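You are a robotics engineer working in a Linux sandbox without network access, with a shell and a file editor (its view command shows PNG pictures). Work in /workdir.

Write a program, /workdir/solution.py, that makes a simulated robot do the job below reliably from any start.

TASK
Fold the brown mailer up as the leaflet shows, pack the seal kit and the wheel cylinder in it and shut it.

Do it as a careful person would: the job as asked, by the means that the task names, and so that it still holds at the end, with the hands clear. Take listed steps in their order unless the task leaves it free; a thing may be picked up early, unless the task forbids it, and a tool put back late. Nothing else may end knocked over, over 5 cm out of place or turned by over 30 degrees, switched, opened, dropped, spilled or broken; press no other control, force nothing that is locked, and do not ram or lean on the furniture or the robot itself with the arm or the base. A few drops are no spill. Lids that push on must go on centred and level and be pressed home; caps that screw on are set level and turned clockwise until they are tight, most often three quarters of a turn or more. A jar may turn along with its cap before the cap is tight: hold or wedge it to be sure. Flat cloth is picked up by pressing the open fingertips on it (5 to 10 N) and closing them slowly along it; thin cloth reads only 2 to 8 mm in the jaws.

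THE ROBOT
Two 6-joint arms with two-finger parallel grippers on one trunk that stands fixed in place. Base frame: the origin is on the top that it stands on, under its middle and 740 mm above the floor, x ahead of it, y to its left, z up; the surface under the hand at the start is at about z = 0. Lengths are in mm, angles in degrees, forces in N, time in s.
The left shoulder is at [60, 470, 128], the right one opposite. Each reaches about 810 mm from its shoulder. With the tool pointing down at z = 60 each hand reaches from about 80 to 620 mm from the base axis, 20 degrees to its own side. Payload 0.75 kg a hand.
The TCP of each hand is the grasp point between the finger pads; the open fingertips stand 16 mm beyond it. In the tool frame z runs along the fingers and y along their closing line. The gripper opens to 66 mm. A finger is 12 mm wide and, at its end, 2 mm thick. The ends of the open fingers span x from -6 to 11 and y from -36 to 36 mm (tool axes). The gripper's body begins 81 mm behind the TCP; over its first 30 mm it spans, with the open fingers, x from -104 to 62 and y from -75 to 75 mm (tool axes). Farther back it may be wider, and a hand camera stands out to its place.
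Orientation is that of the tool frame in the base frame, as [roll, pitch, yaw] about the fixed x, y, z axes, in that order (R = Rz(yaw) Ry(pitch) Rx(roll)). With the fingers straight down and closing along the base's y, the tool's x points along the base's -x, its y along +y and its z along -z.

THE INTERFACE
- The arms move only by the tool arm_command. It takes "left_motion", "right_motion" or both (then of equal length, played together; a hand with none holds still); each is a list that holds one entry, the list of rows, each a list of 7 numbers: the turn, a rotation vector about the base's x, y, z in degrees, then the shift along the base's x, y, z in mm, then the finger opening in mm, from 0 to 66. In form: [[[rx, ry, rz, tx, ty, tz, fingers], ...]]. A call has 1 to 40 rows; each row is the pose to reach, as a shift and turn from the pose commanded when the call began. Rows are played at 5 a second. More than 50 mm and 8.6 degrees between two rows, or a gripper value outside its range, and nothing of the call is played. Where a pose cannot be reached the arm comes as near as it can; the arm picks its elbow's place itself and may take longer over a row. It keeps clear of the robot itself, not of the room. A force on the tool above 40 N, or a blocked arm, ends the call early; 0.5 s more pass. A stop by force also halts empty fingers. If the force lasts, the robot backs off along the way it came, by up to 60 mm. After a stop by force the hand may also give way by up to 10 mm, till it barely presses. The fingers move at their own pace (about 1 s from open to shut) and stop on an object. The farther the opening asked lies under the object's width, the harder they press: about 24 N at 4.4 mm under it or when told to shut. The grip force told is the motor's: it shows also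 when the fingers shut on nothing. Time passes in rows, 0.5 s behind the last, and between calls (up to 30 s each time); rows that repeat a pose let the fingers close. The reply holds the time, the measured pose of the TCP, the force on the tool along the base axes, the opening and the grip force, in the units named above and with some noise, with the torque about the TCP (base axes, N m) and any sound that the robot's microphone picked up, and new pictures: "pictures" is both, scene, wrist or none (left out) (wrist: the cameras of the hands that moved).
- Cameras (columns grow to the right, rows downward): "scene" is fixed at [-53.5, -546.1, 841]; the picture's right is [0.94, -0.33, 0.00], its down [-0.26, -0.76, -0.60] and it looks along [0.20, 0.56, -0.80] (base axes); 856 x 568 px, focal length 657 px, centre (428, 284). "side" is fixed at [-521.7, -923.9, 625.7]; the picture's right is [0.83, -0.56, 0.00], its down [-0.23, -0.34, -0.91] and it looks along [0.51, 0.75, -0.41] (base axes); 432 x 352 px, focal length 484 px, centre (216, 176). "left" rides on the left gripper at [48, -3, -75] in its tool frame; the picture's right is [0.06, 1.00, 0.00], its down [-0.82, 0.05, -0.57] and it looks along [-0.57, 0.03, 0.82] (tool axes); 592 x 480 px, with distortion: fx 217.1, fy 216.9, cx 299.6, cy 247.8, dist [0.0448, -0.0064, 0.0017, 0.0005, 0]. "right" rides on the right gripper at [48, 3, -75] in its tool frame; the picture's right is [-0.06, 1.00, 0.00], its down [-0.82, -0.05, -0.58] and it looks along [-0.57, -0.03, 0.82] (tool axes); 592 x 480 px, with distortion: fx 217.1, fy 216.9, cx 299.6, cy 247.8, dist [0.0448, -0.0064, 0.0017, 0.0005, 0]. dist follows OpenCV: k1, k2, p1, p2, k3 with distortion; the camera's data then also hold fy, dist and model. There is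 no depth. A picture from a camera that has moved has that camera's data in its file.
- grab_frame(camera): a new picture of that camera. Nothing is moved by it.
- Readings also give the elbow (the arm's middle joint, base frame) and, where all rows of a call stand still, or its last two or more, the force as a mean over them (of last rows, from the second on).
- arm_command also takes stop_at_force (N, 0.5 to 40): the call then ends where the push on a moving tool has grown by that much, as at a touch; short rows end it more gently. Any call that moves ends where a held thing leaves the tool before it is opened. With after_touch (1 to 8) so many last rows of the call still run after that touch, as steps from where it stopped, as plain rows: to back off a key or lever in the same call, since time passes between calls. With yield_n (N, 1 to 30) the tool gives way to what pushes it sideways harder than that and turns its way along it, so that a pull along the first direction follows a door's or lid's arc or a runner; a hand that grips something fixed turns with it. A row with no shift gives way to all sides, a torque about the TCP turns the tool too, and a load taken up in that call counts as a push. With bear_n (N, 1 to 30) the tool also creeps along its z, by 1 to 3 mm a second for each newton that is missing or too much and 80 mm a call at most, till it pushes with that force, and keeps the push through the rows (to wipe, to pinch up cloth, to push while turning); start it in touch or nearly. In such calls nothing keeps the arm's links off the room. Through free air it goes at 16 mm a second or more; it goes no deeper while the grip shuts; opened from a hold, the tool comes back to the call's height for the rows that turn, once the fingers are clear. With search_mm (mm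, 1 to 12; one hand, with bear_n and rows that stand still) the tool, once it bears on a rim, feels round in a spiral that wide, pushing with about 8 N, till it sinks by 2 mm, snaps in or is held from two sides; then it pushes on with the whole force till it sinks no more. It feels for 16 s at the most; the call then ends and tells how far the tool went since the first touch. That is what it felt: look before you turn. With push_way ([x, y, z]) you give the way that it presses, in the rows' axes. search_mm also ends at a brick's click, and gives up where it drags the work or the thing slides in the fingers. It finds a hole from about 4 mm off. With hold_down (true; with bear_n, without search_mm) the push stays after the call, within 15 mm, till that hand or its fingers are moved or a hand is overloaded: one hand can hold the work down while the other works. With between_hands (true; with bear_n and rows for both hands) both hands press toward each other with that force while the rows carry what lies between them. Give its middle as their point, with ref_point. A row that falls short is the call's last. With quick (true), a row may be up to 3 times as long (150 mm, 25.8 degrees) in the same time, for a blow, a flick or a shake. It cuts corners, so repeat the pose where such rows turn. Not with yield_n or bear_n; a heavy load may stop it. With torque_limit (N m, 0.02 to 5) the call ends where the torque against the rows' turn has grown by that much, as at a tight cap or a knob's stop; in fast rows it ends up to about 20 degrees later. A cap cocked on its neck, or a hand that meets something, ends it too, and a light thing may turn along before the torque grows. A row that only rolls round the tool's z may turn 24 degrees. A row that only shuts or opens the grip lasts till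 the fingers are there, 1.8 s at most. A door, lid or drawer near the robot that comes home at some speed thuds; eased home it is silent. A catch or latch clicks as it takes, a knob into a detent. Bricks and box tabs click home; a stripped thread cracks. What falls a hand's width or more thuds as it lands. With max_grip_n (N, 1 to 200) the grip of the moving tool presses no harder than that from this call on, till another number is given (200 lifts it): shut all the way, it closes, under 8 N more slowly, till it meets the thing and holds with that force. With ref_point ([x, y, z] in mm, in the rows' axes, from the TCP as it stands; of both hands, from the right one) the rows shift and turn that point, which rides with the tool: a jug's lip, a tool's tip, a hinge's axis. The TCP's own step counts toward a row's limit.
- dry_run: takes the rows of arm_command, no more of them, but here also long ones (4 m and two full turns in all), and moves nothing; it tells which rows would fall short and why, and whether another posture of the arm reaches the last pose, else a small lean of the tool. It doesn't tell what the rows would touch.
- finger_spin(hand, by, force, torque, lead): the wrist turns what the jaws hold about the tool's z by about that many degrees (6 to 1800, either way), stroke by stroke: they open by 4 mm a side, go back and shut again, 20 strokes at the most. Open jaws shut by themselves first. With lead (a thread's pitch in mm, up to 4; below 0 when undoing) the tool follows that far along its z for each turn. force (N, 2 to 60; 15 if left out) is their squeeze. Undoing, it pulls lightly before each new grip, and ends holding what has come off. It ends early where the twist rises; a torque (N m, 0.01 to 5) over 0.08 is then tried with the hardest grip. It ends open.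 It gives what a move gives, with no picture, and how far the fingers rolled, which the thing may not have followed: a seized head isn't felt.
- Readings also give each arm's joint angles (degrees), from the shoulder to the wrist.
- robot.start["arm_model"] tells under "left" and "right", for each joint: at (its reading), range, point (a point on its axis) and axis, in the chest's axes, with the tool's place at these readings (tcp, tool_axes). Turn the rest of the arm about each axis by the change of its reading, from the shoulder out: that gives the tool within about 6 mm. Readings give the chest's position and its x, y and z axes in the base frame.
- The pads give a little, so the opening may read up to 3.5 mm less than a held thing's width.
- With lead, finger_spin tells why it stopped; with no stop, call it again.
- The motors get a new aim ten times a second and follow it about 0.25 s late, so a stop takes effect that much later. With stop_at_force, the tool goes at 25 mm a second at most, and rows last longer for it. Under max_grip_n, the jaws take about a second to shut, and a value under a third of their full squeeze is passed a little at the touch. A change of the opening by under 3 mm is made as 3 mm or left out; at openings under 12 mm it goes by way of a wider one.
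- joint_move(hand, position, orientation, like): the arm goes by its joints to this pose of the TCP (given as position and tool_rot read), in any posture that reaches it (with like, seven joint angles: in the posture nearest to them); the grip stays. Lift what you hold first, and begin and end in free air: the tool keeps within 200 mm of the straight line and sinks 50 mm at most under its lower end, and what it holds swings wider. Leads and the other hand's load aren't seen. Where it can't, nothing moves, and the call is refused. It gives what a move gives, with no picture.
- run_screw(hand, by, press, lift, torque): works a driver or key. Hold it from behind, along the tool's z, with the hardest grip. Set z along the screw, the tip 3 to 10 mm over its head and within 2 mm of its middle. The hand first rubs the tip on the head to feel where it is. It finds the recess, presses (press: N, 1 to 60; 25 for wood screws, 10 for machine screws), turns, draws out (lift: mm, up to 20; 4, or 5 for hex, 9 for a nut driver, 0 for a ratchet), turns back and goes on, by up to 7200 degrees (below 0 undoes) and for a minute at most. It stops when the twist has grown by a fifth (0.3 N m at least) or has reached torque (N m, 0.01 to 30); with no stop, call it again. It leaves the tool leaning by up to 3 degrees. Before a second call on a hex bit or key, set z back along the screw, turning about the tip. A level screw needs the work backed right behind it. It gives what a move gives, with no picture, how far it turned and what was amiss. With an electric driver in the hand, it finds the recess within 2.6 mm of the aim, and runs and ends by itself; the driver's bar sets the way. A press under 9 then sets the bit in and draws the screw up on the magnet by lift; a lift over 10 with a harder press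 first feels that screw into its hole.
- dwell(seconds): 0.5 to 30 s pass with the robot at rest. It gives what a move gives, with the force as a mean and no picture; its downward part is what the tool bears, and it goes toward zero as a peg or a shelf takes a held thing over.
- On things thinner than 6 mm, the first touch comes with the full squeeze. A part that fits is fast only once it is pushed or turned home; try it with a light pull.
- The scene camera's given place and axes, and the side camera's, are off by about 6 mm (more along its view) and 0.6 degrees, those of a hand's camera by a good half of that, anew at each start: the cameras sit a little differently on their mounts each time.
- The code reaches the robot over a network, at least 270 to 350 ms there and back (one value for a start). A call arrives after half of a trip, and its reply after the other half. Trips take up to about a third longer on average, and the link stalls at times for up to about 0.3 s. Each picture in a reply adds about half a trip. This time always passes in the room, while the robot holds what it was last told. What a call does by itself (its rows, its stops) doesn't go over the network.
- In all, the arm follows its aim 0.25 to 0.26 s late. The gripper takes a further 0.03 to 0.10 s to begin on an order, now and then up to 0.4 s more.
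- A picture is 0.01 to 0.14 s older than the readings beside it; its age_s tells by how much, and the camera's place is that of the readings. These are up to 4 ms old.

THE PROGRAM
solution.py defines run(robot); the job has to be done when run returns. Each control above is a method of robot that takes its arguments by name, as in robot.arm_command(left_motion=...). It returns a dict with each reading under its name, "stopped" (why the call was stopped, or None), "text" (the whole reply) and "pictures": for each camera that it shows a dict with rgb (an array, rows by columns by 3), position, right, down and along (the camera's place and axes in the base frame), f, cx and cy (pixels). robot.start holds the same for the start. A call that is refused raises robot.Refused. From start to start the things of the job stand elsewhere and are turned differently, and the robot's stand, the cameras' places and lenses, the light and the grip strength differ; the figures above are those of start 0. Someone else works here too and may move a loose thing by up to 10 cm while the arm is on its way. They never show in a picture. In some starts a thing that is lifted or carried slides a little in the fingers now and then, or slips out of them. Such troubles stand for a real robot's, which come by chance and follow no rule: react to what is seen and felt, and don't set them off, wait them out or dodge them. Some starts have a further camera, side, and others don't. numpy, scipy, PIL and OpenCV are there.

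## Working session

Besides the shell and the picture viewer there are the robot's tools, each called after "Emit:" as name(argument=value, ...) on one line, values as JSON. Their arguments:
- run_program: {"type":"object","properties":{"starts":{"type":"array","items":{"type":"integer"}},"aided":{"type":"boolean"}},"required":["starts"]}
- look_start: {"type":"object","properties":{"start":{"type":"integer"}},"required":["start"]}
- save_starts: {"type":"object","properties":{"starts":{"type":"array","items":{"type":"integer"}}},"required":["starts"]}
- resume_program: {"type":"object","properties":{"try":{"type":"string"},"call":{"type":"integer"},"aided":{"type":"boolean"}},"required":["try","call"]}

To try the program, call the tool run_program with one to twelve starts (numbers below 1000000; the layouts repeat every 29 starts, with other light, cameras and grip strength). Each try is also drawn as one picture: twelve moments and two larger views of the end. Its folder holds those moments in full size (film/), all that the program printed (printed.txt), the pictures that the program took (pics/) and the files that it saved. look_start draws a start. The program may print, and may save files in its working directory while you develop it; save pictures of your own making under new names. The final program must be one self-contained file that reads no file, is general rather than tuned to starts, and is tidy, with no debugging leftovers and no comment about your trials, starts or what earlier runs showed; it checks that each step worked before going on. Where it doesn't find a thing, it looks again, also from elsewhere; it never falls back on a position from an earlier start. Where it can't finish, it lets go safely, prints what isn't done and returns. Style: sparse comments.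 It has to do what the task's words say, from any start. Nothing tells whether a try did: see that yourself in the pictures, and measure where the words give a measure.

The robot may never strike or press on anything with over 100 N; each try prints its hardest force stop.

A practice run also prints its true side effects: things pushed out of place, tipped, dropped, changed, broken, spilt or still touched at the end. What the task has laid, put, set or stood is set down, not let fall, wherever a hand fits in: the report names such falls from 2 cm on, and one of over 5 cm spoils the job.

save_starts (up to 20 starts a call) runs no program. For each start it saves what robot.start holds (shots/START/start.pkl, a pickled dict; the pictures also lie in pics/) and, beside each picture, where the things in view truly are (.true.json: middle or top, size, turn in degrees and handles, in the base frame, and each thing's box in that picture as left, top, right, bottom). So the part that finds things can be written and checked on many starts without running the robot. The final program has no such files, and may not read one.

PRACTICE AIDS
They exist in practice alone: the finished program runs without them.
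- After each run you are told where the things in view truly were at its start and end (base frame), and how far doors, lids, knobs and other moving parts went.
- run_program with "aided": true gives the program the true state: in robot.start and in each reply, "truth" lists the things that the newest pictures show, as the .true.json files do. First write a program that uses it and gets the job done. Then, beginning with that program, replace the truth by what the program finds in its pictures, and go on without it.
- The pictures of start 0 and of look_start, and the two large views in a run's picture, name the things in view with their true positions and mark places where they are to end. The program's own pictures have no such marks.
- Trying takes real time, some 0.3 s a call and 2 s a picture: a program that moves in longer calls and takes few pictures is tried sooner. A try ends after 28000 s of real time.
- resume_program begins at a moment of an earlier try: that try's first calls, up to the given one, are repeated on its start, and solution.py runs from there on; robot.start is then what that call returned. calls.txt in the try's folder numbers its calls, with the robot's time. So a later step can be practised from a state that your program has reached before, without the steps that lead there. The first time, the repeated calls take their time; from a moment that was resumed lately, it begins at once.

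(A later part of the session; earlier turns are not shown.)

```bash
cd /workdir; cat dev/job.py
```

```text
class Failed(Exception): pass
UP = A(0, 0, 1)
DOWNWARD = dict(push_way=[0, 0, -1])
def pad(R, width):
    """The tip of the lower finger."""
    a, c = TIP + A(0, width / 2, 0), TIP - A(0, width / 2, 0)
    return a if (R @ a)[2] < (R @ c)[2] else c
def nose(R, way, width=0):
    """How far the fingertips stand out from their middle along a way."""
    C = np.array([(x, y, 16.) for x in (-6, 11) for y in (-width / 2 - 2, width / 2 + 2)])
    return ((C - TIP) @ R.T @ way).max()
def sole(R, width=0):
    """The lowest point of the fingertips, from their middle."""
    C = (np.array([(x, y, 16.) for x in (-6, 11) for y in (-width / 2 - 2, width / 2 + 2)]) - TIP) @ R.T
    w = np.exp(C[:, 2].min() - C[:, 2]); return A(*(w @ C / w.sum())[:2], C[:, 2].min())
def give(h):
    """How far the arm yields upward, in mm per N."""
    return .1 + .9 * (np.linalg.norm((h.tip() - h.kin.point[0])[:2]) / 600) ** 2
def touch(b, h, p, R, off):
    """Sets a fingertip lightly on the table. Returns the height at which it came to rest."""
    p = p + ((R @ (off - TIP))[2] + nose(R, -UP, h.grip)) * UP
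    b.go({h: [(p + 20 * UP, R), (p + 9 * UP,)]}, off=off, speed=8)
    b.settle({h: (p + 6 * UP, R)}, off=off, n=2)
    b.go({h: [(p - max(2, 3 * give(h)) * UP,)]}, off=off, speed=4)
    for _ in range(4):
        z = h.tip(off)[2]; b.go({h: [(h.aimed(off)[0] - 1.5 * UP,)]}, off=off)
        if z - h.tip(off)[2] < .4: break
    log('  touch', h.name[0], 'z %.1f give %.2f pen %.1f' % (h.tip(off)[2] - p[2], give(h), (h.tip(off) - h.aimed(off)[0])[2]), 'F', h.get('force'))
    return h.tip(off)[2]
def hold(b, goals, force=18, **kw):
    """Presses on the card with the fingertips."""
    low = {h: p - sole(R, h.grip) for h, (p, R) in goals.items()}
    b.go({h: [(low[h] + 24 * UP, goals[h][1]), (low[h] + 8 * UP,)] for h in goals}, speed=14)
    b.settle({h: (low[h] + 5 * UP, goals[h][1]) for h in goals}, tol=2, n=1)
    b.go({h: [(low[h],)] for h in goals}, speed=4, hold=0)
    b.go({h: [(low[h],)] for h in goals}, hold=7, bear_n=force, **DOWNWARD, **kw)
    for h in goals: log('  hold', h.name[0], b.box.local(h.tip() - low[h] + b.box.p), 'F', h.get('force'), h.get('torque').tolist())
def let_go(b, hands, by=60):
    """Lifts hands that pressed. Pressing has shifted their commanded poses, which are set anew."""
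    b.go({h: [(h.tip() + 25 * UP,), (h.tip() + 25 * UP - (by - 25) * h.true()[1][:, 2],)] for h in hands}, speed=20, hold=0)
    for h in hands: b.resync(h)
def flip(b, h, hinge, out, length, Q, to):
    """Bends a flat flap up: one fingertip presses on the card by the crease, the jaws draw the other against the flap's edge,
    and the hand turns about the crease. Q gives the hand for each tilt."""
    off = pad(Q(15), 66); other = lambda: h.tip(TIP - (off - TIP) * h.width() / 66); mine = lambda: h.tip(TIP + (off - TIP) * h.width() / 66); tilt = 1.8
    tell = lambda t: log('   ', t, 'out', b.box.local(mine()), 'in', b.box.local(other()), 'tilt %.1f' % tilt, 'F', (h.get('force') @ Rz(b.box.yaw)).round(), 'w', h.width(), h.get('gripper_force'))
    touch(b, h, hinge + out * (length + 2.5), Q(7), off); tell('touch'); table = mine()[2]
    force = float(np.interp(give(h), (.3, .6), (12, 17))); p = h.aimed(off)[0] + 2 * UP; b.go({h: [(p, Q(7)), (p - 2 * out, Q(tilt))]}, off=off, hold=0); tell('set'); b.go({h: [(None,)]}, hold=6, bear_n=force, **DOWNWARD); tell('down'); card = other()[2]
    for _ in range(5):
        miss = mine()[2] - table - max(0, other()[2] - card)
        if -.3 < miss < .4: break
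        tilt += (miss - .1) * .7; b.go({h: [(None, Q(tilt))]}, off=2 * TIP - off, hold=2, bear_n=force, **DOWNWARD); tell('level')
    b.go({h: [(None, None, 45)]}, hold=4, max_grip_n=force * .7); tell('nip')
    p, R = h.true(); pivot = (hinge + 1.5 * UP - p) @ R
    if h.width() > 54.5:
        b.go({h: [(h.aimed(pivot)[0] - 11 * out, Q(tilt - to))]}, off=pivot, turn=4, bear_n=force * .75, hold=0, **DOWNWARD); tell('flip'); peek(b, 'flip', (h.name,), use=False)
    p = h.tip(pivot); b.go({h: [(p + 10 * UP, None, min(66, h.width() + 4)), (p + 24 * UP, None, 66), (p + 45 * UP + 14 * out, Q(0))]}, off=pivot, speed=12, hold=0, max_grip_n=200); b.resync(h)
def raise_edge(b, h, name, at, heading, length, roll, to=36):
    """at is a point of the flap's crease."""
    m = b.box; Q = lambda t: m.aim(heading, t, roll); off = pad(Q(15), 66); out = lambda: -m.way(*Rz(heading)[:, 0]); flat = at - length * Rz(heading)[:2, 0]
    travel(b, h, (m.at(*flat, 60) + 10 * out(), Q(6)), grip=66, off=off); peek(b, 'before', (h.name,))
    for k in range(3):
        flip(b, h, m.at(*at, 0), out(), length, Q, to); peek(b, 'let', (h.name,), **{name: 13})
        if m.on(name, *flat, 0)[2] > 7: return
    b.bad = 1
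def scoop(b, h, name, flat, heading, roll, skew=0, tilt=40):
    """Gets the lower finger under the raised edge of a flap."""
    m = b.box; R = m.aim(heading + skew, tilt, roll); off = pad(R, 66); out = -m.way(*Rz(heading)[:, 0])
    edge = m.on(name, *flat, 0) * A(1, 1, .3) + 1.5 * UP; travel(b, h, (edge + 12 * out + 60 * UP, R), grip=66, off=off)
    b.go({h: [(edge + 12 * out + 12 * UP,)]}, off=off, speed=14); b.settle({h: (edge + 10 * out + 5 * UP, R)}, off=off, n=1, tol=0); b.settle({h: (edge + 6 * out, R)}, off=off, n=2); show(b, 'low', h, off=off)
    b.go({h: [(edge - 17 * out,)]}, off=off, speed=6); show(b, 'under', h, off=off)
def flips(b):
    travel(b, b.R, (A(300, -150, 150), aim(90, 20, 0)))
    b.bad = 0; raise_edge(b, b.L, 'innerR', A(-28, -160), 90, 63, 90)
    raise_edge(b, b.L, 'front', A(-51.5, -38), 0, 65.1, -90)
    raise_edge(b, b.L, 'tuck', A(216.1, -22), 180, 58.1, 90)
    if b.bad: raise Failed('not raised')
def follow(b, h, way, off=TIP, lag=0, most=28, near=2.5, tries=3, loose=None):
    """Goes through poses under load, one at a time, and leads by what the arm has yielded so far."""
    for k, (p, *rest) in enumerate(way + way[-1:] * tries):
        if b.go({h: [(p + lag, *rest)]}, speed=9, off=off, hold=0)['stopped']: return None
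        lack = p - h.tip(off); log('    lack', lack @ Rz(b.box.yaw), 'lag', (lag + 0 * p) @ Rz(b.box.yaw), 'F', (h.get('force') @ Rz(b.box.yaw)).round(), 'other', (b.L if h is b.R else b.R).get('force').round()) if k >= len(way) - 1 else 0
        if k >= len(way) - 1 and np.linalg.norm(lack) < near: break
        lag = lag + .85 * lack; lag *= min(1, most / np.linalg.norm(lag))
        if loose is not None: lag -= loose * (lag @ loose - np.clip(lag @ loose, -14, 4 + k))
    return lag
def arc(at, a0, a1, step=9): return [at(a) for a in np.linspace(a0, a1, int(abs(a1 - a0) / step) + 2)[1:]]
def start(b):
    b.L.dq, b.R.dq = DQ0; peek(b, 'start')
def drag(b, x, y, goal, hands=None):
    """Moves the blank with hands that press on it already. It takes two to turn it."""
    m, hands = b.box, hands or (b.L, b.R)
    for k in range(4):
        yaw = goal if len(hands) > 1 else m.yaw
        spot = {h: (m.local(h.tip()), Rz(-m.yaw) @ h.aimed()[1], h.aimed()[0] - h.tip()) for h in hands}
        turn, step = (yaw - m.yaw) * 1.1, A(x, y, 0) - m.p; n = int(max(abs(turn) / 3, np.linalg.norm(step) / 10)) + 1
        at = lambda p, R, lead, t: (m.p + step * t + Rz(m.yaw + turn * t) @ p + lead, Rz(m.yaw + turn * t * b.along) @ R)
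        b.go({h: [at(*spot[h], k / n) for k in range(1, n + 1)] for h in hands}, bear_n=8, **DOWNWARD); show(b, 'moved'); peek(b, 'moved', pose=(x, y, yaw))
        if (abs(yaw - m.yaw) < 2.5 or len(hands) < 2) and np.linalg.norm(A(x, y, 0) - m.p) < 6: break
def turn1(b):
    m, L, R = b.box, b.L, b.R; b.along = 0
    goals = {L: (m.at(90, 70, 3), aim(-70, 0, 0)), R: (m.at(0, -145, 3), aim(100, 42, 0))}
    b.go({h: h.swing(p + 70 * UP, Q, 0, TIP) for h, (p, Q) in goals.items()}); hold(b, goals, 6); peek(b, 'pressed')
    drag(b, 148, 166, 53); let_go(b, goals); peek(b, 'shifted', pose=(144, 168, 53))
FLANKS = np.array([(x, y * (2 + .44 * d), -d) for d in np.arange(0, 60, 1.) for x in (min(-8, -5 - .33 * d), max(9, 5 + .33 * d)) for y in (-1, 1)])
def face(m, name, u, v, R, inner=False, top=99):
    """Where the shut fingertips are when they, or their flanks up to top above them, bear on a panel's outer (or inner) face, for each angle of its crease."""
    _, _, out, shape = PANELS[name]; rest = max(np.dot(shape, out)) - np.dot((u, v), out)
    def at(a):
        F = m.frames(**{name: a})[name][0]; n = F[:, 2] * (-1 if inner else 1); Q = R(a) if callable(R) else R; P = FLANKS @ Q.T
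        return m.on(name, u, v, 3 * inner, **{name: a}) - n * (P @ n)[(P @ F @ A(*out, 0) < rest) & (P[:, 2] < top)].max(), Q
    return at
def travel(b, h, *poses, grip=0, off=TIP):
    for p, R in poses: b.go({h: h.swing(p, R, grip, off)}, off=off, hold=0)
def blend(m, a0, a1, R0, R1): return lambda a: m.aim(*(A(*R0) + (A(*R1) - R0) * np.clip((a - a0) / (a1 - a0), 0, 1)))
def crease(b, h, name, at, a0, forces=(20, 23, 25, 26), to=160):
    """Folds a wall over nearly flat, as its crease springs back by half."""
    m = b.box; follow(b, h, arc(at, a0, 140), tries=0); p0 = h.tip(); way = m.way(-.3 * PANELS[name][2][0], 0, -.95); angles = np.arange(175, 120, -5)
    for f in forces:
        b.go({h: [(None,)]}, hold=7, bear_n=f, push_way=[*map(float, way)]); got = np.interp(h.tip()[2], [at(a)[0][2] for a in angles], angles)
        peek(b, 'deep%d' % f, use=False, **{name: 160}); log('    got', got, 'F', h.get('force'), m.local(h.tip()))
        if got >= to: break
    h.sunk(h.tip() - p0 + way * (f - 8) * give(h)); b.go({h: arc(at, 150, 75, 12)})
def hold_outer(b, u, tilt=45):
    m, R = b.box, b.R; Q = m.aim(85 if u < 0 else 97, tilt, 0)
    travel(b, R, (m.at(u, -155, 70), Q)); hold(b, {R: (m.at(u, -141, 3), Q)}, 18); peek(b, 'held')
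def back_in(b): hold_outer(b, -8); scoop(b, b.L, 'tuck', (274.2, -22), 180, 90)
chain = lambda a: dict(back=a, lid=a * .2, tuck=12)
def back_up(b):
    m, L = b.box, b.L; Q = L.aimed()[1]; off = pad(Q, 66); at = lambda a: (m.on('tuck', 254, -22, 0, **chain(a)), Q)
    b.go({L: arc(at, 2, 58, 6)}, off=off, speed=15); peek(b, 'up', use=False, **chain(58))
    b.go({L: arc(at, 58, 22, 6) + [(at(20)[0] + m.way(45, 0, 0),)]}, off=off, speed=20); peek(b, 'free', back=27, lid=1, tuck=10)
    if m.angle['back'] < 10: raise Failed('back')
def back_over(b):
    m, L = b.box, b.L; Q = m.aim(180, 48, 180); edge = m.on('tuck', 274.2, -22, 0); top = lambda a: m.on('tuck', 274.2, -22, 0, **chain(a)) + m.way(-2, 0, -28)
    travel(b, L, (edge + m.way(25, 0, -28), Q))
    b.go({L: [(edge + m.way(-2, 0, -28),)] + [(top(a),) for a in np.linspace(m.angle['back'] + 3, 62, 5)]}, speed=15); peek(b, 'up', use=False, **chain(62))
    at = lambda a: face(m, 'back', np.interp(a, (95, 135), (104, 124)), -60, blend(m, 110, 170, (180, 48, 180), (180, 32, 180)))(a); b.go({L: [at(66)]}, speed=12); peek(b, 'down', use=False, back=66, lid=8, tuck=10)
    crease(b, L, 'back', at, 66); b.go({L: [(at(75)[0] + m.way(30, 0, 0),)]}); b.resync(L); peek(b, 'free', back=89, lid=1, bearL=-38, bearR=-38)
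def back_ear_(b):
    m, L = b.box, b.L; at = face(m, 'bearR', 85, -116, m.aim(172, 43, 180), top=25); p, Q = at(m.angle['bearR'] - 22)
    travel(b, L, (m.at(105, -80, 38), Q)); b.go({L: [(p,)] + arc(at, -50, 62)}, speed=12); peek(b, 'ear', use=False, bearR=62); b.go({L: [(m.at(60, -122, 38),), (m.at(120, -110, 70),)]}); peek(b, 'free', bearR=28, back=88)
def turn2(b):
    m, L, R = b.box, b.L, b.R; Q = m.aim(-90, 0, -10); b.along = .7
    travel(b, L, (m.at(150, -40, 280), m.aim(180, 20, 180)), (m.at(-70, 60, 290), Q), (m.at(-70, 60, 80), Q))
    hold(b, {L: (m.at(-70, 60, 3), Q)}, 8); peek(b, 'pressed'); drag(b, 266, 158, 11); let_go(b, [L, R]); peek(b, 'shifted')
def front_in(b): hold_outer(b, 6); scoop(b, b.L, 'front', (-116.6, -38), 0, -90, skew=-18)
def front_up(b):
    m, L = b.box, b.L; Q = L.aimed()[1]; off = pad(Q, 66); at = lambda a: (m.on('front', -100, -38, -5 * min(a / 45, 1), front=a), Q)
    follow(b, L, arc(at, 5, 92), off, tries=0); peek(b, 'up', use=False, front=90)
    b.go({L: arc(at, 92, 40) + [(at(40)[0] + m.way(-30, 10, 5),), (at(40)[0] + m.way(-30, 10, 40),)]}, off=off); peek(b, 'free', front=48)
def front_over(b):
    m, L = b.box, b.L; at = lambda a: face(m, 'front', np.interp(a, (95, 135), (-104, -111)), -62, blend(m, 60, 170, (-32, 42, -160), (-26, 30, -160)))(a); a0 = max(m.angle['front'] - 3, 35); p, Q = at(a0)
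    travel(b, L, (p + m.way(-22, 15, 50), Q), (p + m.way(-22, 5, 3), Q)); b.go({L: [(p,)]}, speed=12); peek(b, 'ready', use=False)
    crease(b, L, 'front', at, a0, (22, 24, 25, 26), 154); b.go({L: [(at(75)[0] + m.way(-20, 10, 60),)]}); b.resync(L); peek(b, 'free', front=89, fearL=-38, fearR=-38)
class Side:
    """The mailer as seen for the work on one side. Figures are given for the right one and mirrored for the left."""
    def __init__(s, b, end):
        s.m, s.end, s.k = b.box, end, 1 if end == 'R' else -1; s.work, s.hold = (b.R, b.L)[::s.k]
    def n(s, name): return name if name in PANELS else name + s.end
    def all(s, angles): return {s.n(k): a for k, a in angles.items()}
    def at(s, u, v, z): return s.m.at(u, v * s.k, z)
    def way(s, u, v, z): return s.m.way(u, v * s.k, z)
    def aim(s, heading, tilt, roll): return s.m.aim(heading * s.k, tilt, roll * s.k)
    def on(s, name, u, v, z=1.5, **angles): return s.m.on(s.n(name), u, v * s.k, z, **s.all(angles))
    def face(s, name, u, v, R, **kw): return face(s.m, s.n(name), u, v * s.k, R, **kw)
    def angle(s, name): return s.m.angle[s.n(name)]
def finger(R, way, width):
    """The tip of the finger that lies toward a way."""
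    return TIP + A(0, width / 2, 0) * np.sign(R[:, 1] @ way)
def hold_in(b, s, v=5, force=22):
    """Straddles the front wall and presses on the floor with the inner finger."""
    Q = s.aim(-108, 30, 198) if s.k > 0 else s.aim(-136, 12, 198); p = s.at(-22 if s.k > 0 else -28, v, 3); off = finger(Q, s.way(1, 0, 0), 66)
    travel(b, s.hold, (p + s.way(-55, 40, 100), Q), (p + 80 * UP, Q), grip=66, off=off); hold(b, {s.hold: (p, Q)}, force)
def hold_left(b):
    let_go(b, [b.R], 70); travel(b, b.R, (A(270, -110, 150), aim(90, 30, 0))); hold_in(b, Side(b, 'R'), force=8); peek(b, 'held'); b.along = 0; drag(b, 236, 162, 0, [b.L])
    b.go({b.L: [(None,)]}, hold=7, bear_n=20, **DOWNWARD); peek(b, 'held'); show(b, 'held', b.L)
def sweep(b, s, name, e, stance, more=()):
    """Sweeps an ear round from the side with the inner face of one finger, low down, so that its wall does not lean."""
    h = s.work
    def at(a, r, z, w):
        Q = stance(a); side = finger(Q, s.way(e, 0, 0), w) - TIP
        return s.at(e * (51.5 - r * np.sin(np.radians(a))), -88 - r * np.cos(np.radians(a)), z) - Q @ side, Q, w
    p, Q, _ = at(-68, 45, 17, 60); travel(b, h, (p + s.way(-15 * e, -70, 50), Q), (p + s.way(0, -40, 8), Q), grip=60); b.go({h: [(p,)]}, speed=12); peek(b, 'ready', use=False)
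    way = [at(*k) for k in ((-50, 26, 17, 60), (-20, 24, 17, 60), (5, 26, 17, 44), (25, 30, 19, 28), (42, 33, 21, 28), (58, 34, 23, 28), (74, 34, 25, 28), (90, 34, 27, 28), *more)]
    follow(b, h, way, tries=1, most=10); peek(b, 'ear', use=False, **{s.n(name): 145 if more else 90})
    b.go({h: way[:6:-1] + ([(s.at(-22, -102, 30),), (s.at(-25, -130, 90),)] if more else [(s.at(15 * e, -125, 27),), (s.at(10 * e, -170, 70),)])}, speed=20); peek(b, 'free', **{s.n(name): 78 if more else 48})
def ear(b, s, name, e, R0, R1, to=168):
    m, h = b.box, s.work; wall = 'back' if e > 0 else 'front'; lean = 80 if s.k > 0 else 90; m.angle[wall] = lean
    height = lambda a: 31 if e > 0 else np.interp(a, (70, 120), (15, 33))
    at = lambda a: s.face(name, (51.5 + height(a)) * e, -121, blend(s, -35, 145, R0, R1), top=57 - height(a))(a); a0 = s.angle(name) - 15; p, Q = at(a0)
    travel(b, h, (p + s.way(-15, -60, 25), Q), (p + s.way(-10, -28, 0), Q)); b.go({h: [(p,)]}, speed=15); peek(b, 'ready', use=False)
    follow(b, h, arc(at, a0, to, 16), tries=1, most=10); peek(b, 'over', use=False, **{s.n(name): to - 5})
    b.go({h: [(p, Q) for p, Q in arc(at, to, 60, 14)] + [(s.at(20 * e - 10, -150, 50),)]}); peek(b, 'free', **{s.n(name): 87, wall: lean})
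def ear_b1(b, s): sweep(b, s, 'bear', 1, lambda a: s.aim(85, 53, 0))
def ear_b2(b, s): ear(b, s, 'bear', 1, *(((34, 43, 150), (38, 42, 150)) if s.k > 0 else ((26, 35, 147), (26, 35, 147))))
def ear_f(b, s): sweep(b, s, 'fear', -1, blend(s, 90, 150, (78, 50, -8), (91, 48, -8)), [(102, 34, 29, 0), (116, 35, 31, 0), (128, 35, 33, 0), (140, 36, 33, 0), (152, 36, 33, 0), (162, 36, 33, 0)])
def upright(b):
    s = Side(b, 'R'); m, h = b.box, s.work; Q = s.aim(88, 30, 0); at = s.face('front', -102, -58, Q); p = at(m.angle['front'] - 12)[0]
    travel(b, h, (p + s.way(-10, -70, 45), Q), (p + s.way(-10, -30, 0), Q)); follow(b, h, [(p, Q), at(85), at(96)], tries=1, most=8); peek(b, 'nudge', use=False, front=95)
    b.go({h: [(at(80)[0],), (p + s.way(-10, 0, 0),), (p + s.way(-10, -90, 60),)]}, speed=12); peek(b, 'free', front=89)
    Q = s.aim(75, 45, -30); k = m.angle; top = lambda a, bend: s.on('tuck', 245, -52, -8, back=a, lid=k['lid'] + bend, tuck=k['tuck'] + bend / 2); p = top(k['back'] - 5, 0)
    travel(b, h, (s.at(-20, -170, 190), Q), (p + s.way(10, -70, 10), Q)); b.go({h: [(p + s.way(10, 0, 0),), (top(91, 5),)]}, speed=10); peek(b, 'nudge', use=False, back=89)
    b.go({h: [(p,), (p + s.way(0, -70, 10),)]}, speed=12); peek(b, 'free', back=88)
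def wing_back(b):
    """Bends the lid and its wing back, out of the side wall's way."""
    s = Side(b, 'R'); m, h = b.box, s.work; Q = s.aim(38, 42, 150); k = dict(m.angle); mix = lambda name, to, t: k[s.n(name)] + (to - k[s.n(name)]) * t
    at = lambda t: (s.on('wing', 188, -100, 7, back=mix('back', 76, t), lid=mix('lid', -36, t), wing=mix('wing', -30, t)), Q)
    travel(b, h, (at(-.25)[0] + s.way(0, -10, 0), Q)); b.go({h: [at(t) for t in np.linspace(0, 1, 5)]}, speed=15); peek(b, 'bent', use=False, back=76, lid=-36, wingR=-30)
    b.go({h: [at(t) for t in (.75, .5, .25, 0)] + [(s.at(0, -170, 140),)]}, speed=15); peek(b, 'free', back=79, lid=-14, wingR=-10)
def rehold(b, s):
    h = s.hold; Q = h.aimed()[1]; b.go({h: [(h.tip() + 25 * UP,)]}, speed=15); b.resync(h); hold(b, {h: (s.at(-22, 40 if s.k > 0 else 15, 3), Q)}, 18); peek(b, 'held')
def side_in(b, s): scoop(b, s.work, s.n('inner'), (-6, -223 * s.k), 90 * s.k, -90 * s.k)
curl = lambda a: dict(outer=a, top=6 + a * .06, inner=10 + a * .2)
def side_up(b, s):
    h = s.work; Q = h.aimed()[1]; off = pad(Q, 66); at = lambda a: (s.on('inner', -6, -200, 0, **curl(a)), Q)
    b.go({h: arc(at, 2, 74, 8)}, off=off, speed=15); peek(b, 'up', use=False, **s.all(curl(74)))
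    b.go({h: arc(at, 74, 25, 8) + [(at(25)[0] + s.way(0, -45, 0),)]}, off=off, speed=20); peek(b, 'free', **s.all(curl(36)))
def side_over(b, s):
    m, h = b.box, s.work; Q = lambda t: rotv(m.way(0, -15, 0)) @ s.aim(90, t, 90); lead = lambda w: finger(Q(0), s.way(0, 1, 0), w)
    e = s.on('inner', -10, -223, 0); top = lambda a: s.on('inner', -10, -223, 0, **curl(a)) + s.way(0, -6, -13)
    travel(b, h, (e + s.way(0, -60, 60), s.aim(90, 12, 0)), (e + s.way(0, -40, 0), Q(8)), (e + s.way(0, -25, -13), Q(8)), grip=66, off=lead(66)); h.learn()
    b.go({h: [(top(a),) for a in np.linspace(s.angle('outer'), 75, 4)]}, off=lead(66), speed=15); peek(b, 'push', **s.all(curl(75)))
    lag = np.zeros(3)
    def tell():
        F, t = m.frames()[s.n('inner')]; log('    on inner', (h.tip(lead(h.width())) - t) @ F, 'tip', m.local(h.tip()), 'w', h.width(), 'F', (h.get('force') @ Rz(m.yaw)).round(), h.get('gripper_force'))
    for outer, g, tilt, w in ((84, 50, 10, 66), (86, 75, 12, 66), (88, 100, 12, 64), (90, 120, 12, 56), (90, 135, 10, 48), (90, 148, 8, 39), (90, 158, 6, 31)):
        k = dict(outer=outer, top=g * .47, inner=g * .53); p = s.on('inner', -10, -213, 0, **k) - Q(tilt) @ (lead(w) - TIP)
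        for _ in range(2):
            if not b.go({h: [(p + lag, Q(tilt), w)]}, speed=10)['stopped']: break
        lag += .7 * (p - h.tip()); peek(b, 'roll%d' % g, (h.name,), **s.all(dict(k, fear=90, bear=90))); tell()
    p = h.tip() * UP + s.at(-10, -85, 0)
    b.go({h: [(p + lag * A(1, 1, 0) + 1.5 * UP, Q(4), 0)]}, hold=8); peek(b, 'pinch', (h.name,), **s.all(dict(top=76, inner=103))); tell()
def seat(b, s):
    """Slides down the shut wall with a light grip, which drags its tab into the slot."""
    h = s.work; h.rebase()
    for grip, force in ((10, 22), (12, 26)):
        b.go({h: [(None,)]}, hold=4, max_grip_n=grip); r = b.go({h: [(None,)]}, hold=8, bear_n=force, **DOWNWARD); peek(b, 'bear', (h.name,), **s.all(dict(top=90, inner=90))); show(b, 'bear', h)
        if 'click' in r.get('text', 'click'): break
    p = h.aimed()[0]; b.go({h: [(p + 15 * UP,), (None, None, 34)]}, speed=8, hold=3); b.go({h: [(p + 95 * UP,)]}, speed=15, hold=0, max_grip_n=200); b.resync(h); peek(b, 'off')
def cross(b):
    L, R = b.L, b.R; travel(b, R, (A(270, -150, 160), aim(90, 30, 0)))
    L.rebase(); b.go({L: [(None,)]}, hold=5, bear_n=8, **DOWNWARD); b.along = 0; drag(b, 260, 72, 0, [L]); let_go(b, [L], 110)
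def flip_left(b): b.bad = 0; raise_edge(b, b.L, 'innerL', A(-10, 160), -90, 63, -90)
def hold_right(b):
    travel(b, b.L, (b.box.at(-20, 230, 150), b.box.aim(-90, 30, 0))); hold_in(b, Side(b, 'L'), v=47, force=20); peek(b, 'held')
def sided(f, end):
    g = lambda b: f(b, Side(b, end)); g.__name__ = f.__name__ + end; return g
def steer(b, h, way, tag=None, speed=10):
    """Goes through poses one at a time, leading by what the arm lags. The robot ends a call where the card slips from the jaws; it is then repeated."""
    lag = np.zeros(3)
    for k, (p, *rest) in enumerate(way):
        for _ in range(2):
            if not b.go({h: [(p + lag, *rest)]}, speed=speed)['stopped']: break
        lag += .7 * (p - h.tip())
        if tag: peek(b, tag[k][0], (h.name,), **tag[k][1])
    return lag
def wing(b, s):
    m, h = b.box, s.work; Q = s.aim(90, 58, 0); lead = lambda w: Q @ (finger(Q, s.way(-1, 0, 0), w) - TIP); at = s.face('wing', 173, -119, Q); p = at(s.angle('wing') - 18)[0]
    travel(b, h, (p + s.way(0, -70, 40), Q)); b.go({h: [(p,)]}, speed=15); peek(b, 'ready', use=False)
    b.go({h: arc(at, 0, 78, 13)}, speed=12); peek(b, 'half', use=False, **s.all(dict(wing=78)))
    stages = ((80, 64), (100, 60), (120, 50), (138, 40), (154, 29)); way = [(s.on('wing', 173, -117, -2, wing=a) - lead(w), Q, w) for a, w in stages]
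    lag = steer(b, h, way, [('w%d' % a, dict(use=False, **s.all(dict(wing=a)))) for a, w in stages]); p = s.on('lid', 173, -42, 3)
    b.go({h: [(p + lag, Q, 0)]}, hold=7); peek(b, 'pinch', (h.name,), use=False, **s.all(dict(wing=175)))
    b.go({h: [w for w in way[::-1]] + [(way[0][0] + s.way(-10, -50, 30),)]}, speed=14); peek(b, 'free', **s.all(dict(wing=97)))
def tuck(b):
    m, h = b.box, b.L; Q = lambda t: m.aim(0, t, -90); lead = lambda t, w: Q(t) @ (finger(Q(t), m.way(-1, 0, 0), w) - TIP)
    at = lambda lid, a, t, w, off=1.5: (m.on('tuck', 259, 28, -off, lid=lid, tuck=a) - lead(t, w), Q(t), w); k = m.angle
    p = at(k['lid'], k['tuck'], 12, 66, 24)[0]; travel(b, h, (p + m.way(0, 120, 30), Q(12)), (p + 30 * UP, Q(12)), grip=66); b.go({h: [(p,)]}); peek(b, 'ready', use=False)
    stages = ((8, 25, 14, 66, 7), (18, 40, 18, 66, 4), (20, 60, 20, 66), (15, 80, 20, 66), (8, 100, 18, 66), (2, 120, 14, 56), (0, 140, 10, 42), (0, 158, 6, 28)); way = [at(*k) for k in stages]
    lag = steer(b, h, way, [('t%d' % k[1], dict(use=False, lid=k[0], tuck=k[1])) for k in stages])
    b.go({h: [(m.on('lid', 176, 28, 3, lid=0) + lag, Q(2), 0)]}, hold=7); peek(b, 'pinch', (h.name,), use=False, lid=0, tuck=175)
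    b.go({h: way[:3:-1] + [(way[4][0] + 50 * UP,)]}, speed=14); peek(b, 'free', lid=0, tuck=97)
def swap(b):
    L, R, m = b.L, b.R, b.box; let_go(b, [R], 110); travel(b, R, (m.at(-20, -220, 170), m.aim(90, 40, 0)))
    s = Side(b, 'R'); Q = s.aim(-136, 12, 198); p = s.at(-28, 30, 3); travel(b, L, (m.at(-60, 60, 260), Q), (p + m.way(-10, 0, 80), Q), grip=66, off=finger(Q, s.way(1, 0, 0), 66)); hold(b, {L: (p, Q)}, 15); peek(b, 'held')
```

```bash
cd /workdir; cat dev/arm.py dev/box.py dev/dbg.py dev/x1.py
```

```text
def frame(z, x):
    z = unit(z); x = unit(np.asarray(x, float) - z * np.dot(x, z))
    return np.column_stack([x, np.cross(z, x), z])
DOWN = frame([0, 0, -1], [-1, 0, 0])
def aim(heading, tilt, roll=0):
    """Fingers lean by tilt from straight down toward heading; at roll 0 they close across that heading."""
    return Rz(heading) @ rotv([0, -tilt, 0]) @ Rz(roll) @ DOWN
JOINTS = [0, 1, 3, 4, 5, 6]
TIP = A(2., 0, 16)
class Kin:
    def __init__(s, m, chest):
        s.q0 = A(*m['at'])[JOINTS]; s.range = np.array(m['range'], float)[JOINTS]
        s.axis = [unit(m['axis'][j]) for j in JOINTS]; s.point = [A(*m['point'][j]) + chest for j in JOINTS]
        s.tcp = A(*m['tcp']) + chest
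        U, _, V = np.linalg.svd(np.array(m['tool_axes'], float).T); s.tool = U @ V
    def fk(s, q, full=False):
        R, t, ax, pt = np.eye(3), np.zeros(3), [], []
        for a0, p0, d in zip(s.axis, s.point, q - s.q0):
            a, p = R @ a0, R @ p0 + t; ax.append(a); pt.append(p)
            Q = rotv(a * d); R = Q @ R; t = Q @ (t - p) + p
        p, R = R @ s.tcp + t, R @ s.tool
        if not full: return p, R
        ax, pt = np.array(ax), np.array(pt)
        return p, R, np.r_[np.radians(np.cross(ax, p - pt)).T, ax.T], pt
    def ik(s, p, R, q):
        W = A(1, 1, 1, 3, 3, 3)
        for _ in range(60):
            p1, R1, J, _ = s.fk(q, True)
            e = np.r_[p - p1, np.degrees(cv2.Rodrigues(R @ R1.T)[0].ravel())] * W
            if np.abs(e).max() < .02: break
            J = J * W[:, None]; d = np.linalg.solve(J.T @ J + np.eye(6) * .01, J.T @ e)
            q = np.clip(q + d * min(1, 15 / np.abs(d).max()), *s.range.T)
        return q, np.abs(e).max()
    def solve(s, p, R):
        """Joint angles for a pose with the wrist bent downward, or None."""
        w = p - R[:, 2] * 200 - s.point[0]; w0 = s.point[4] - s.point[0]
        q1 = s.q0[0] + s.axis[0][2] * ((np.degrees(np.arctan2(w[1], w[0]) - np.arctan2(w0[1], w0[0])) + 180) % 360 - 180)
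        for q6 in (0, 120, -120):
            q, err = s.ik(p, R, A(q1, 10, 100, 0, 60, q6))
            if err < 1 and q[4] > 0 and abs(q[3]) < 150: return q
class Hand:
    def __init__(s, bot, name):
        s.bot, s.name = bot, name
        s.kin = Kin(bot.last['arm_model'][name], A(0, 0, round(bot.last['chest position'][2])))
        s.dq = np.zeros(6); s.way = np.zeros(6); s.bias = np.zeros(6)
        s.drag = A(.22, 1., .45, .12, .18, .05); s.doubt = np.array([np.diag([.1, (.35 * f) ** 2]) for f in s.drag]); s.learnt = s.q()
        s.aim = s.q(); s.cmd = s.kin.fk(s.aim + s.lead(s.aim))
        s.grip = float(np.clip(round(s.width()), 0, 66))
    def get(s, k): return np.array(s.bot.last[s.name + '_' + k], float)
    def width(s): return float(s.get('gripper_width'))
    def read(s): return s.get('position'), rpy(s.get('tool_rot'))
    def q(s):
        q = s.get('joint angles')[JOINTS]; p, R, J, _ = s.kin.fk(q, True); J = J[:3]
        return q + J.T @ np.linalg.solve(J @ J.T + np.eye(3) * .3, s.get('position') - p)
    def true(s): return s.kin.fk(s.q() + s.dq)
    def tip(s, off=TIP):
        p, R = s.true(); return p + R @ off
    def lead(s, q):
        """How far the command has to run ahead of each joint: sag under the arm's weight and friction."""
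        r = s.stretch(q)
        return A(0, -.55 * r, -.45, 0, -.05, 0) + s.drag * s.way * A(1, .35 + .75 * r, 1, 1, 1, 1) + s.bias
    def stretch(s, q):
        pt = s.kin.fk(q, True)[3]; return np.linalg.norm(pt[4, :2] - pt[0, :2]) / 450
    def learn(s):
        """Takes what the joints still lack, at rest in free air, into the estimates of sag and friction."""
        q = s.q(); miss = s.aim - q; moved = np.abs(q - s.learnt).max()
        for j, w in enumerate(s.way * A(1, .35 + .75 * s.stretch(q), 1, 1, 1, 1)):
            P = s.doubt[j] + np.diag([.02 + min(moved, 40) * .002, .0005]); H = A(1, w); K = P @ H / (H @ P @ H)
            s.bias[j] += K[0] * miss[j]; s.drag[j] = np.clip(s.drag[j] + K[1] * miss[j], 0, 2); s.doubt[j] = P - np.outer(K, H @ P)
        s.aim = s.learnt = q
    def rebase(s):
        s.cmd = s.read(); s.aim = s.q(); s.way = np.zeros(6); s.bias = np.zeros(6)
    def sunk(s, by): s.cmd = s.cmd[0] + by, s.cmd[1]
    def aimed(s, off=TIP):
        p, R = s.kin.fk(s.aim + s.dq); return p + R @ off, R
    def rows(s, way, speed, turn, off):
        p, R = s.aimed(off); q = s.aim + s.dq; g = s.grip; out = []
        for w in way:
            w = (*w, None, None)
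            p1 = p if w[0] is None else np.asarray(w[0], float); R1 = R if w[1] is None else w[1]; g1 = g if w[2] is None else w[2]
            d = logr(R1 @ R.T)
            n = max(1, int(np.ceil(max(np.linalg.norm(p1 - p) / speed, np.linalg.norm(d) / turn) - 1e-3)))
            for k in range(1, n + 1):
                Rk = rotv(d * k / n) @ R; pk = p + (p1 - p) * k / n
                q, err = s.kin.ik(pk - Rk @ off, Rk, q)
                if err > 1: raise ValueError('unreachable %s %s %s' % (s.name, pk, q))
                out.append((q - s.dq, g + (g1 - g) * k / n))
            p, R, g = p1, R1, g1
        return out
    def swing(s, p, R, grip, off, speed=40, turn=7.):
        """Rows to a pose far off: the point goes straight, the wrist turns the way its joints allow."""
        q0, q1 = s.aim + s.dq, s.kin.solve(p - R @ off, R); p0 = s.aimed(off)[0]
        if q1 is None: raise ValueError('unreachable %s %s' % (s.name, p))
        Rs = [s.kin.fk(q0 + (q1 - q0) * t)[1] for t in np.linspace(0, 1, 9)]
        return [(p0 + (p - p0) * k / 8, Rs[k], grip) for k in range(1, 9)] if abs(q1 - q0)[3:].max() > 60 else [(p, R, grip)]
    def play(s, rows):
        p0, R0 = s.cmd; out = []
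        for q, s.grip in rows:
            s.way = np.clip(s.way + (q - s.aim) / .08, -1, 1); s.aim = q
            p, R = s.kin.fk(q + s.lead(q)); step, turn = p - s.cmd[0], logr(R @ s.cmd[1].T)
            k = 1 / max(1, np.linalg.norm(step) / 49, np.linalg.norm(turn) / 8.5)
            s.cmd = p, R = s.cmd[0] + k * step, rotv(k * turn) @ s.cmd[1]
            out.append([*map(float, logr(R @ R0.T)), *map(float, p - p0), float(s.grip)])
        return [out]
class Bot:
    def __init__(s, robot):
        s.r = robot; s.last = robot.start; s.box = Mailer()
        s.L, s.R = Hand(s, 'left'), Hand(s, 'right')
    def call(s, name, **a):
        r = getattr(s.r, name)(**a)
        if 'left_position' in r: s.last = r
        return r
    def go(s, ways, speed=30, turn=6.5, hold=1, off=TIP, **kw):
        rows = {h: h.rows(w, speed, turn, off[h] if isinstance(off, dict) else off) for h, w in ways.items()}
        n = max(len(v) for v in rows.values()) + hold
        for v in rows.values(): v += [v[-1]] * (n - len(v))
        for i in range(0, n, 40):
            r = s.call('arm_command', **{h.name + '_motion': h.play(v[i:i + 40]) for h, v in rows.items()}, **kw)
            if r['stopped']:
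                for h in rows: h.rebase()
                break
        return r
    def settle(s, goals, off=TIP, tol=1., n=3):
        for _ in range(n):
            bad = {h: [g] for h, g in goals.items() if np.linalg.norm(h.tip(off) - g[0]) > tol}
            for h in goals: h.learn()
            if not bad: break
            s.go(bad, off=off)
    def resync(s, h):
        h.cmd = p, R = h.kin.fk(h.aim + h.lead(h.aim))
        s.call('joint_move', hand=h.name, position=[*map(float, p)], orientation=[*map(float, Rot.from_matrix(R).as_euler('xyz', degrees=True))])
def mirrored(half): return half + [(u, -v) for u, v in half[::-1] if v]
def panels():
    """name: (parent, point on the crease, way in which the flat panel points, outline)"""
    P = dict(base=(None, (0, 0), (1, 0), mirrored([(-51.5, 88.2), (51.5, 88.2)])),
             front=('base', (-51.5, 0), (-1, 0), mirrored([(-116.6, 85), (-51.5, 85)])),
             back=('base', (51.5, 0), (1, 0), mirrored([(51.5, 85), (116.5, 85)])),
             lid=('back', (116.5, 0), (1, 0), mirrored([(116.5, 77), (216.1, 77)])),
             tuck=('lid', (216.1, 0), (1, 0), mirrored([(216.1, 72.6), (255, 72.4), (263, 70), (268.5, 65.6), (272.3, 60), (274.2, 52)])))
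    ear = [(54.5, 85), (58, 132.3), (98.4, 132.3), (113, 106.3), (114.8, 85)]
    wing = [(120, 77), (124.5, 97.7), (131.8, 108.4), (141, 118), (150.7, 126), (160.3, 132.8), (189.5, 132.9), (209, 77)]
    band = lambda w0, v0, w1, v1: [(-w0, v0), (-w1, v1), (w1, v1), (w0, v0)]
    for s, n in ((1, 'L'), (-1, 'R')):
        for name, parent, v, poly in (('fear', 'front', 85, [(-u, v) for u, v in ear]), ('bear', 'back', 85, ear), ('wing', 'lid', 77, wing),
                                      ('outer', 'base', 88.2, band(52.9, 88.2, 52.9, 153.2)), ('top', 'outer' + n, 153.2, band(48.7, 153.2, 48.7, 160)),
                                      ('inner', 'top' + n, 160, band(48.7, 160, 45.7, 223))):
            P[name + n] = (parent, (0, s * v), (0, s), [(u, s * v) for u, v in poly])
    return P
PANELS = panels()
class Mailer:
    """Pose and crease angles. Its frame: origin under the middle of the floor, u toward the lid, v to the left."""
    def __init__(s):
        s.p, s.yaw, s.angle = np.zeros(3), 0., dict.fromkeys(PANELS, 0.)
    def at(s, *p): return s.p + Rz(s.yaw) @ A(*p)
    def way(s, *p): return Rz(s.yaw) @ A(*p)
    def local(s, p): return (p - s.p) @ Rz(s.yaw)
    def aim(s, heading, tilt, roll=0): return aim(heading + s.yaw, tilt, roll)
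    def frames(s, **angle):
        F = {}
        for name, (parent, at, out, _) in PANELS.items():
            if parent is None: F[name] = Rz(s.yaw), s.p; continue
            R, t = F[parent]; h = A(*at, 1.5); Q = rotv(A(out[1], -out[0], 0) * angle.get(name, s.angle[name]))
            F[name] = R @ Q, t + R @ (h - Q @ h)
        return F
    def on(s, name, u, v, z=1.5, **angle):
        R, t = s.frames(**angle)[name]; return R @ A(u, v, z) + t
import pickle, os, json
LOG = open('log.txt', 'w')
np.set_printoptions(precision=1, suppress=True, linewidth=200)
def log(*a): print(*a, file=LOG, flush=True)
MOCK = os.getcwd() == '/tmp/mock'
TRUTH, TRACE, N = {}, [], [0]
NAMES = {'front wall': 'front', 'back wall': 'back', 'lid': 'lid', 'tuck flap': 'tuck'}
for _s, _n in (('left', 'L'), ('right', 'R')):
    NAMES.update({_s + k: v + _n for k, v in ((' front ear', 'fear'), (' back ear', 'bear'), (' lid wing', 'wing'), (' outer wall', 'outer'), (' wall top', 'top'), (' inner wall', 'inner'))})
KNOWN = tuple(h + k + ':' for h in ('left_', 'right_') for k in ('position', 'tool_rot', 'force', 'torque', 'gripper_width', 'gripper_force', 'joint angles', 'elbow')) + ('time_s', 'chest', 'taken', 'stops so', 'left_mean', 'right_mean', 'left joints allow', 'right joints allow', 'left_still', 'right_still')
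def take(r):
    for x in r.get('truth') or []:
        k = x['name'].replace('brown mailer ', ''); TRUTH[NAMES.get(k, k)] = x
_call, _go = Bot.call, Bot.go
def _logged(s, name, **a):
    N[0] += 1; r = _call(s, name, **a); take(r)
    for l in r.get('text', '').split('\n'):
        if l and not l.startswith(KNOWN) and name != 'grab_frame': log(N[0], '>>', l[:230])
    return r
def _traced(s, ways, *a, **k):
    q0 = {h: h.q() for h in ways}
    r = _go(s, ways, *a, **k)
    for h in ways:
        TRACE.append(dict(n=N[0], h=h.name, q0=q0[h], q=h.q(), aim=h.aim, way=h.way, bias=h.bias, qc=h.aim + h.lead(h.aim), F=h.get('force'), M=h.get('torque'), z=h.tip()[2], stop=r['stopped']))
    if r['stopped'] and 'limit' in r['stopped']: raise Failed('stop')
    return r
Bot.call, Bot.go = _logged, _traced
def show(b, tag, *hs, off=TIP):
    m = b.box
    for h in hs or (b.L, b.R):
        log(N[0], tag, h.name[0], 'tip', m.local(h.tip(off)), 'err', (h.tip(off) - h.aimed(off)[0]) @ Rz(m.yaw), 'F', (h.get('force') @ Rz(m.yaw)).round(), 'w', h.width())
def peek(b, tag, cams=('scene',), use=True, **expect):
    TRUTH.clear(); m = b.box
    if MOCK:
        b.r.expect(b, tag, expect); return
    for c in cams:
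        r = b.call('grab_frame', camera=c)
        pickle.dump((r, b.last), open('%03d_%s_%s.pkl' % (N[0], tag, c), 'wb'))
    t = TRUTH.get('brown mailer')
    log(N[0], tag, 't', b.last['time_s'], t and (t['centre'], t['yaw'] + 90, t['tilt']), ' '.join('%s=%.0f' % (k, TRUTH[k]['now']) for k in PANELS if abs(TRUTH.get(k, {}).get('now', 0)) >= 1.5))
    if use:
        if t and t['tilt'] < 3: m.p, m.yaw = A(*t['centre'][:2], 0), t['yaw'] + 90
        m.angle.update({k: TRUTH[k]['now'] for k in PANELS if 'now' in TRUTH.get(k, {})})
DQ0 = A(2.0, .4, -.5, -3.3, -.4, .2), A(-.2, 0, .3, -.3, .25, -4.3)
def steps(robot, todo):
    """Runs the steps; /workdir/resume.pkl (if there) is the state saved after one of them."""
    old = pickle.load(open('/workdir/resume.pkl', 'rb')) if os.path.exists('/workdir/resume.pkl') else None
    if old: robot.start.setdefault('arm_model', old['arm_model'])
    b = Bot(robot); model = robot.start['arm_model']; take(robot.start)
    if MOCK: robot.bot = b
    if old:
        for h in (b.L, b.R): vars(h).update(old[h.name])
        vars(b.box).update(old['box']); vars(b).update(old['bot']); N[0] = old['n']
        names = [n for n, _ in todo]; todo = todo[names.index(old['step'] + 'R' * (old['step'] not in names)) + 1:]
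        if MOCK: robot.place(old)
    for name, f in todo:
        log('==', name)
        try: f(b)
        except Failed as e: log('FAILED', e); peek(b, 'failed', ('scene', 'left', 'right')); return
        st = dict(step=name, n=N[0], arm_model=model, box=vars(b.box), last={k: v for k, v in b.last.items() if k != 'pictures'},
                  bot={k: v for k, v in vars(b).items() if k not in ('r', 'last', 'box', 'L', 'R')})
        for h in (b.L, b.R): st[h.name] = {k: v for k, v in vars(h).items() if k not in ('bot', 'kin')}
        pickle.dump(st, open('state_%s.pkl' % name, 'wb'))
R_, L_ = (lambda *fs: [sided(f, 'R') for f in fs]), (lambda *fs: [sided(f, 'L') for f in fs])
TODO = [start, turn1, flips, back_in, back_up, back_over, turn2, front_in, front_up, front_over, hold_left, *R_(ear_b1, ear_b2, ear_f), wing_back, upright, *R_(rehold, side_in, side_up, side_over, seat),
        cross, flip_left, hold_right, *L_(ear_b1, ear_b2, ear_f, side_in, side_up, side_over, seat), tuck, *L_(wing), swap, *R_(wing)]
def run(robot): steps(robot, [(f.__name__, f) for f in TODO[:STOP]])
STOP = 99
```

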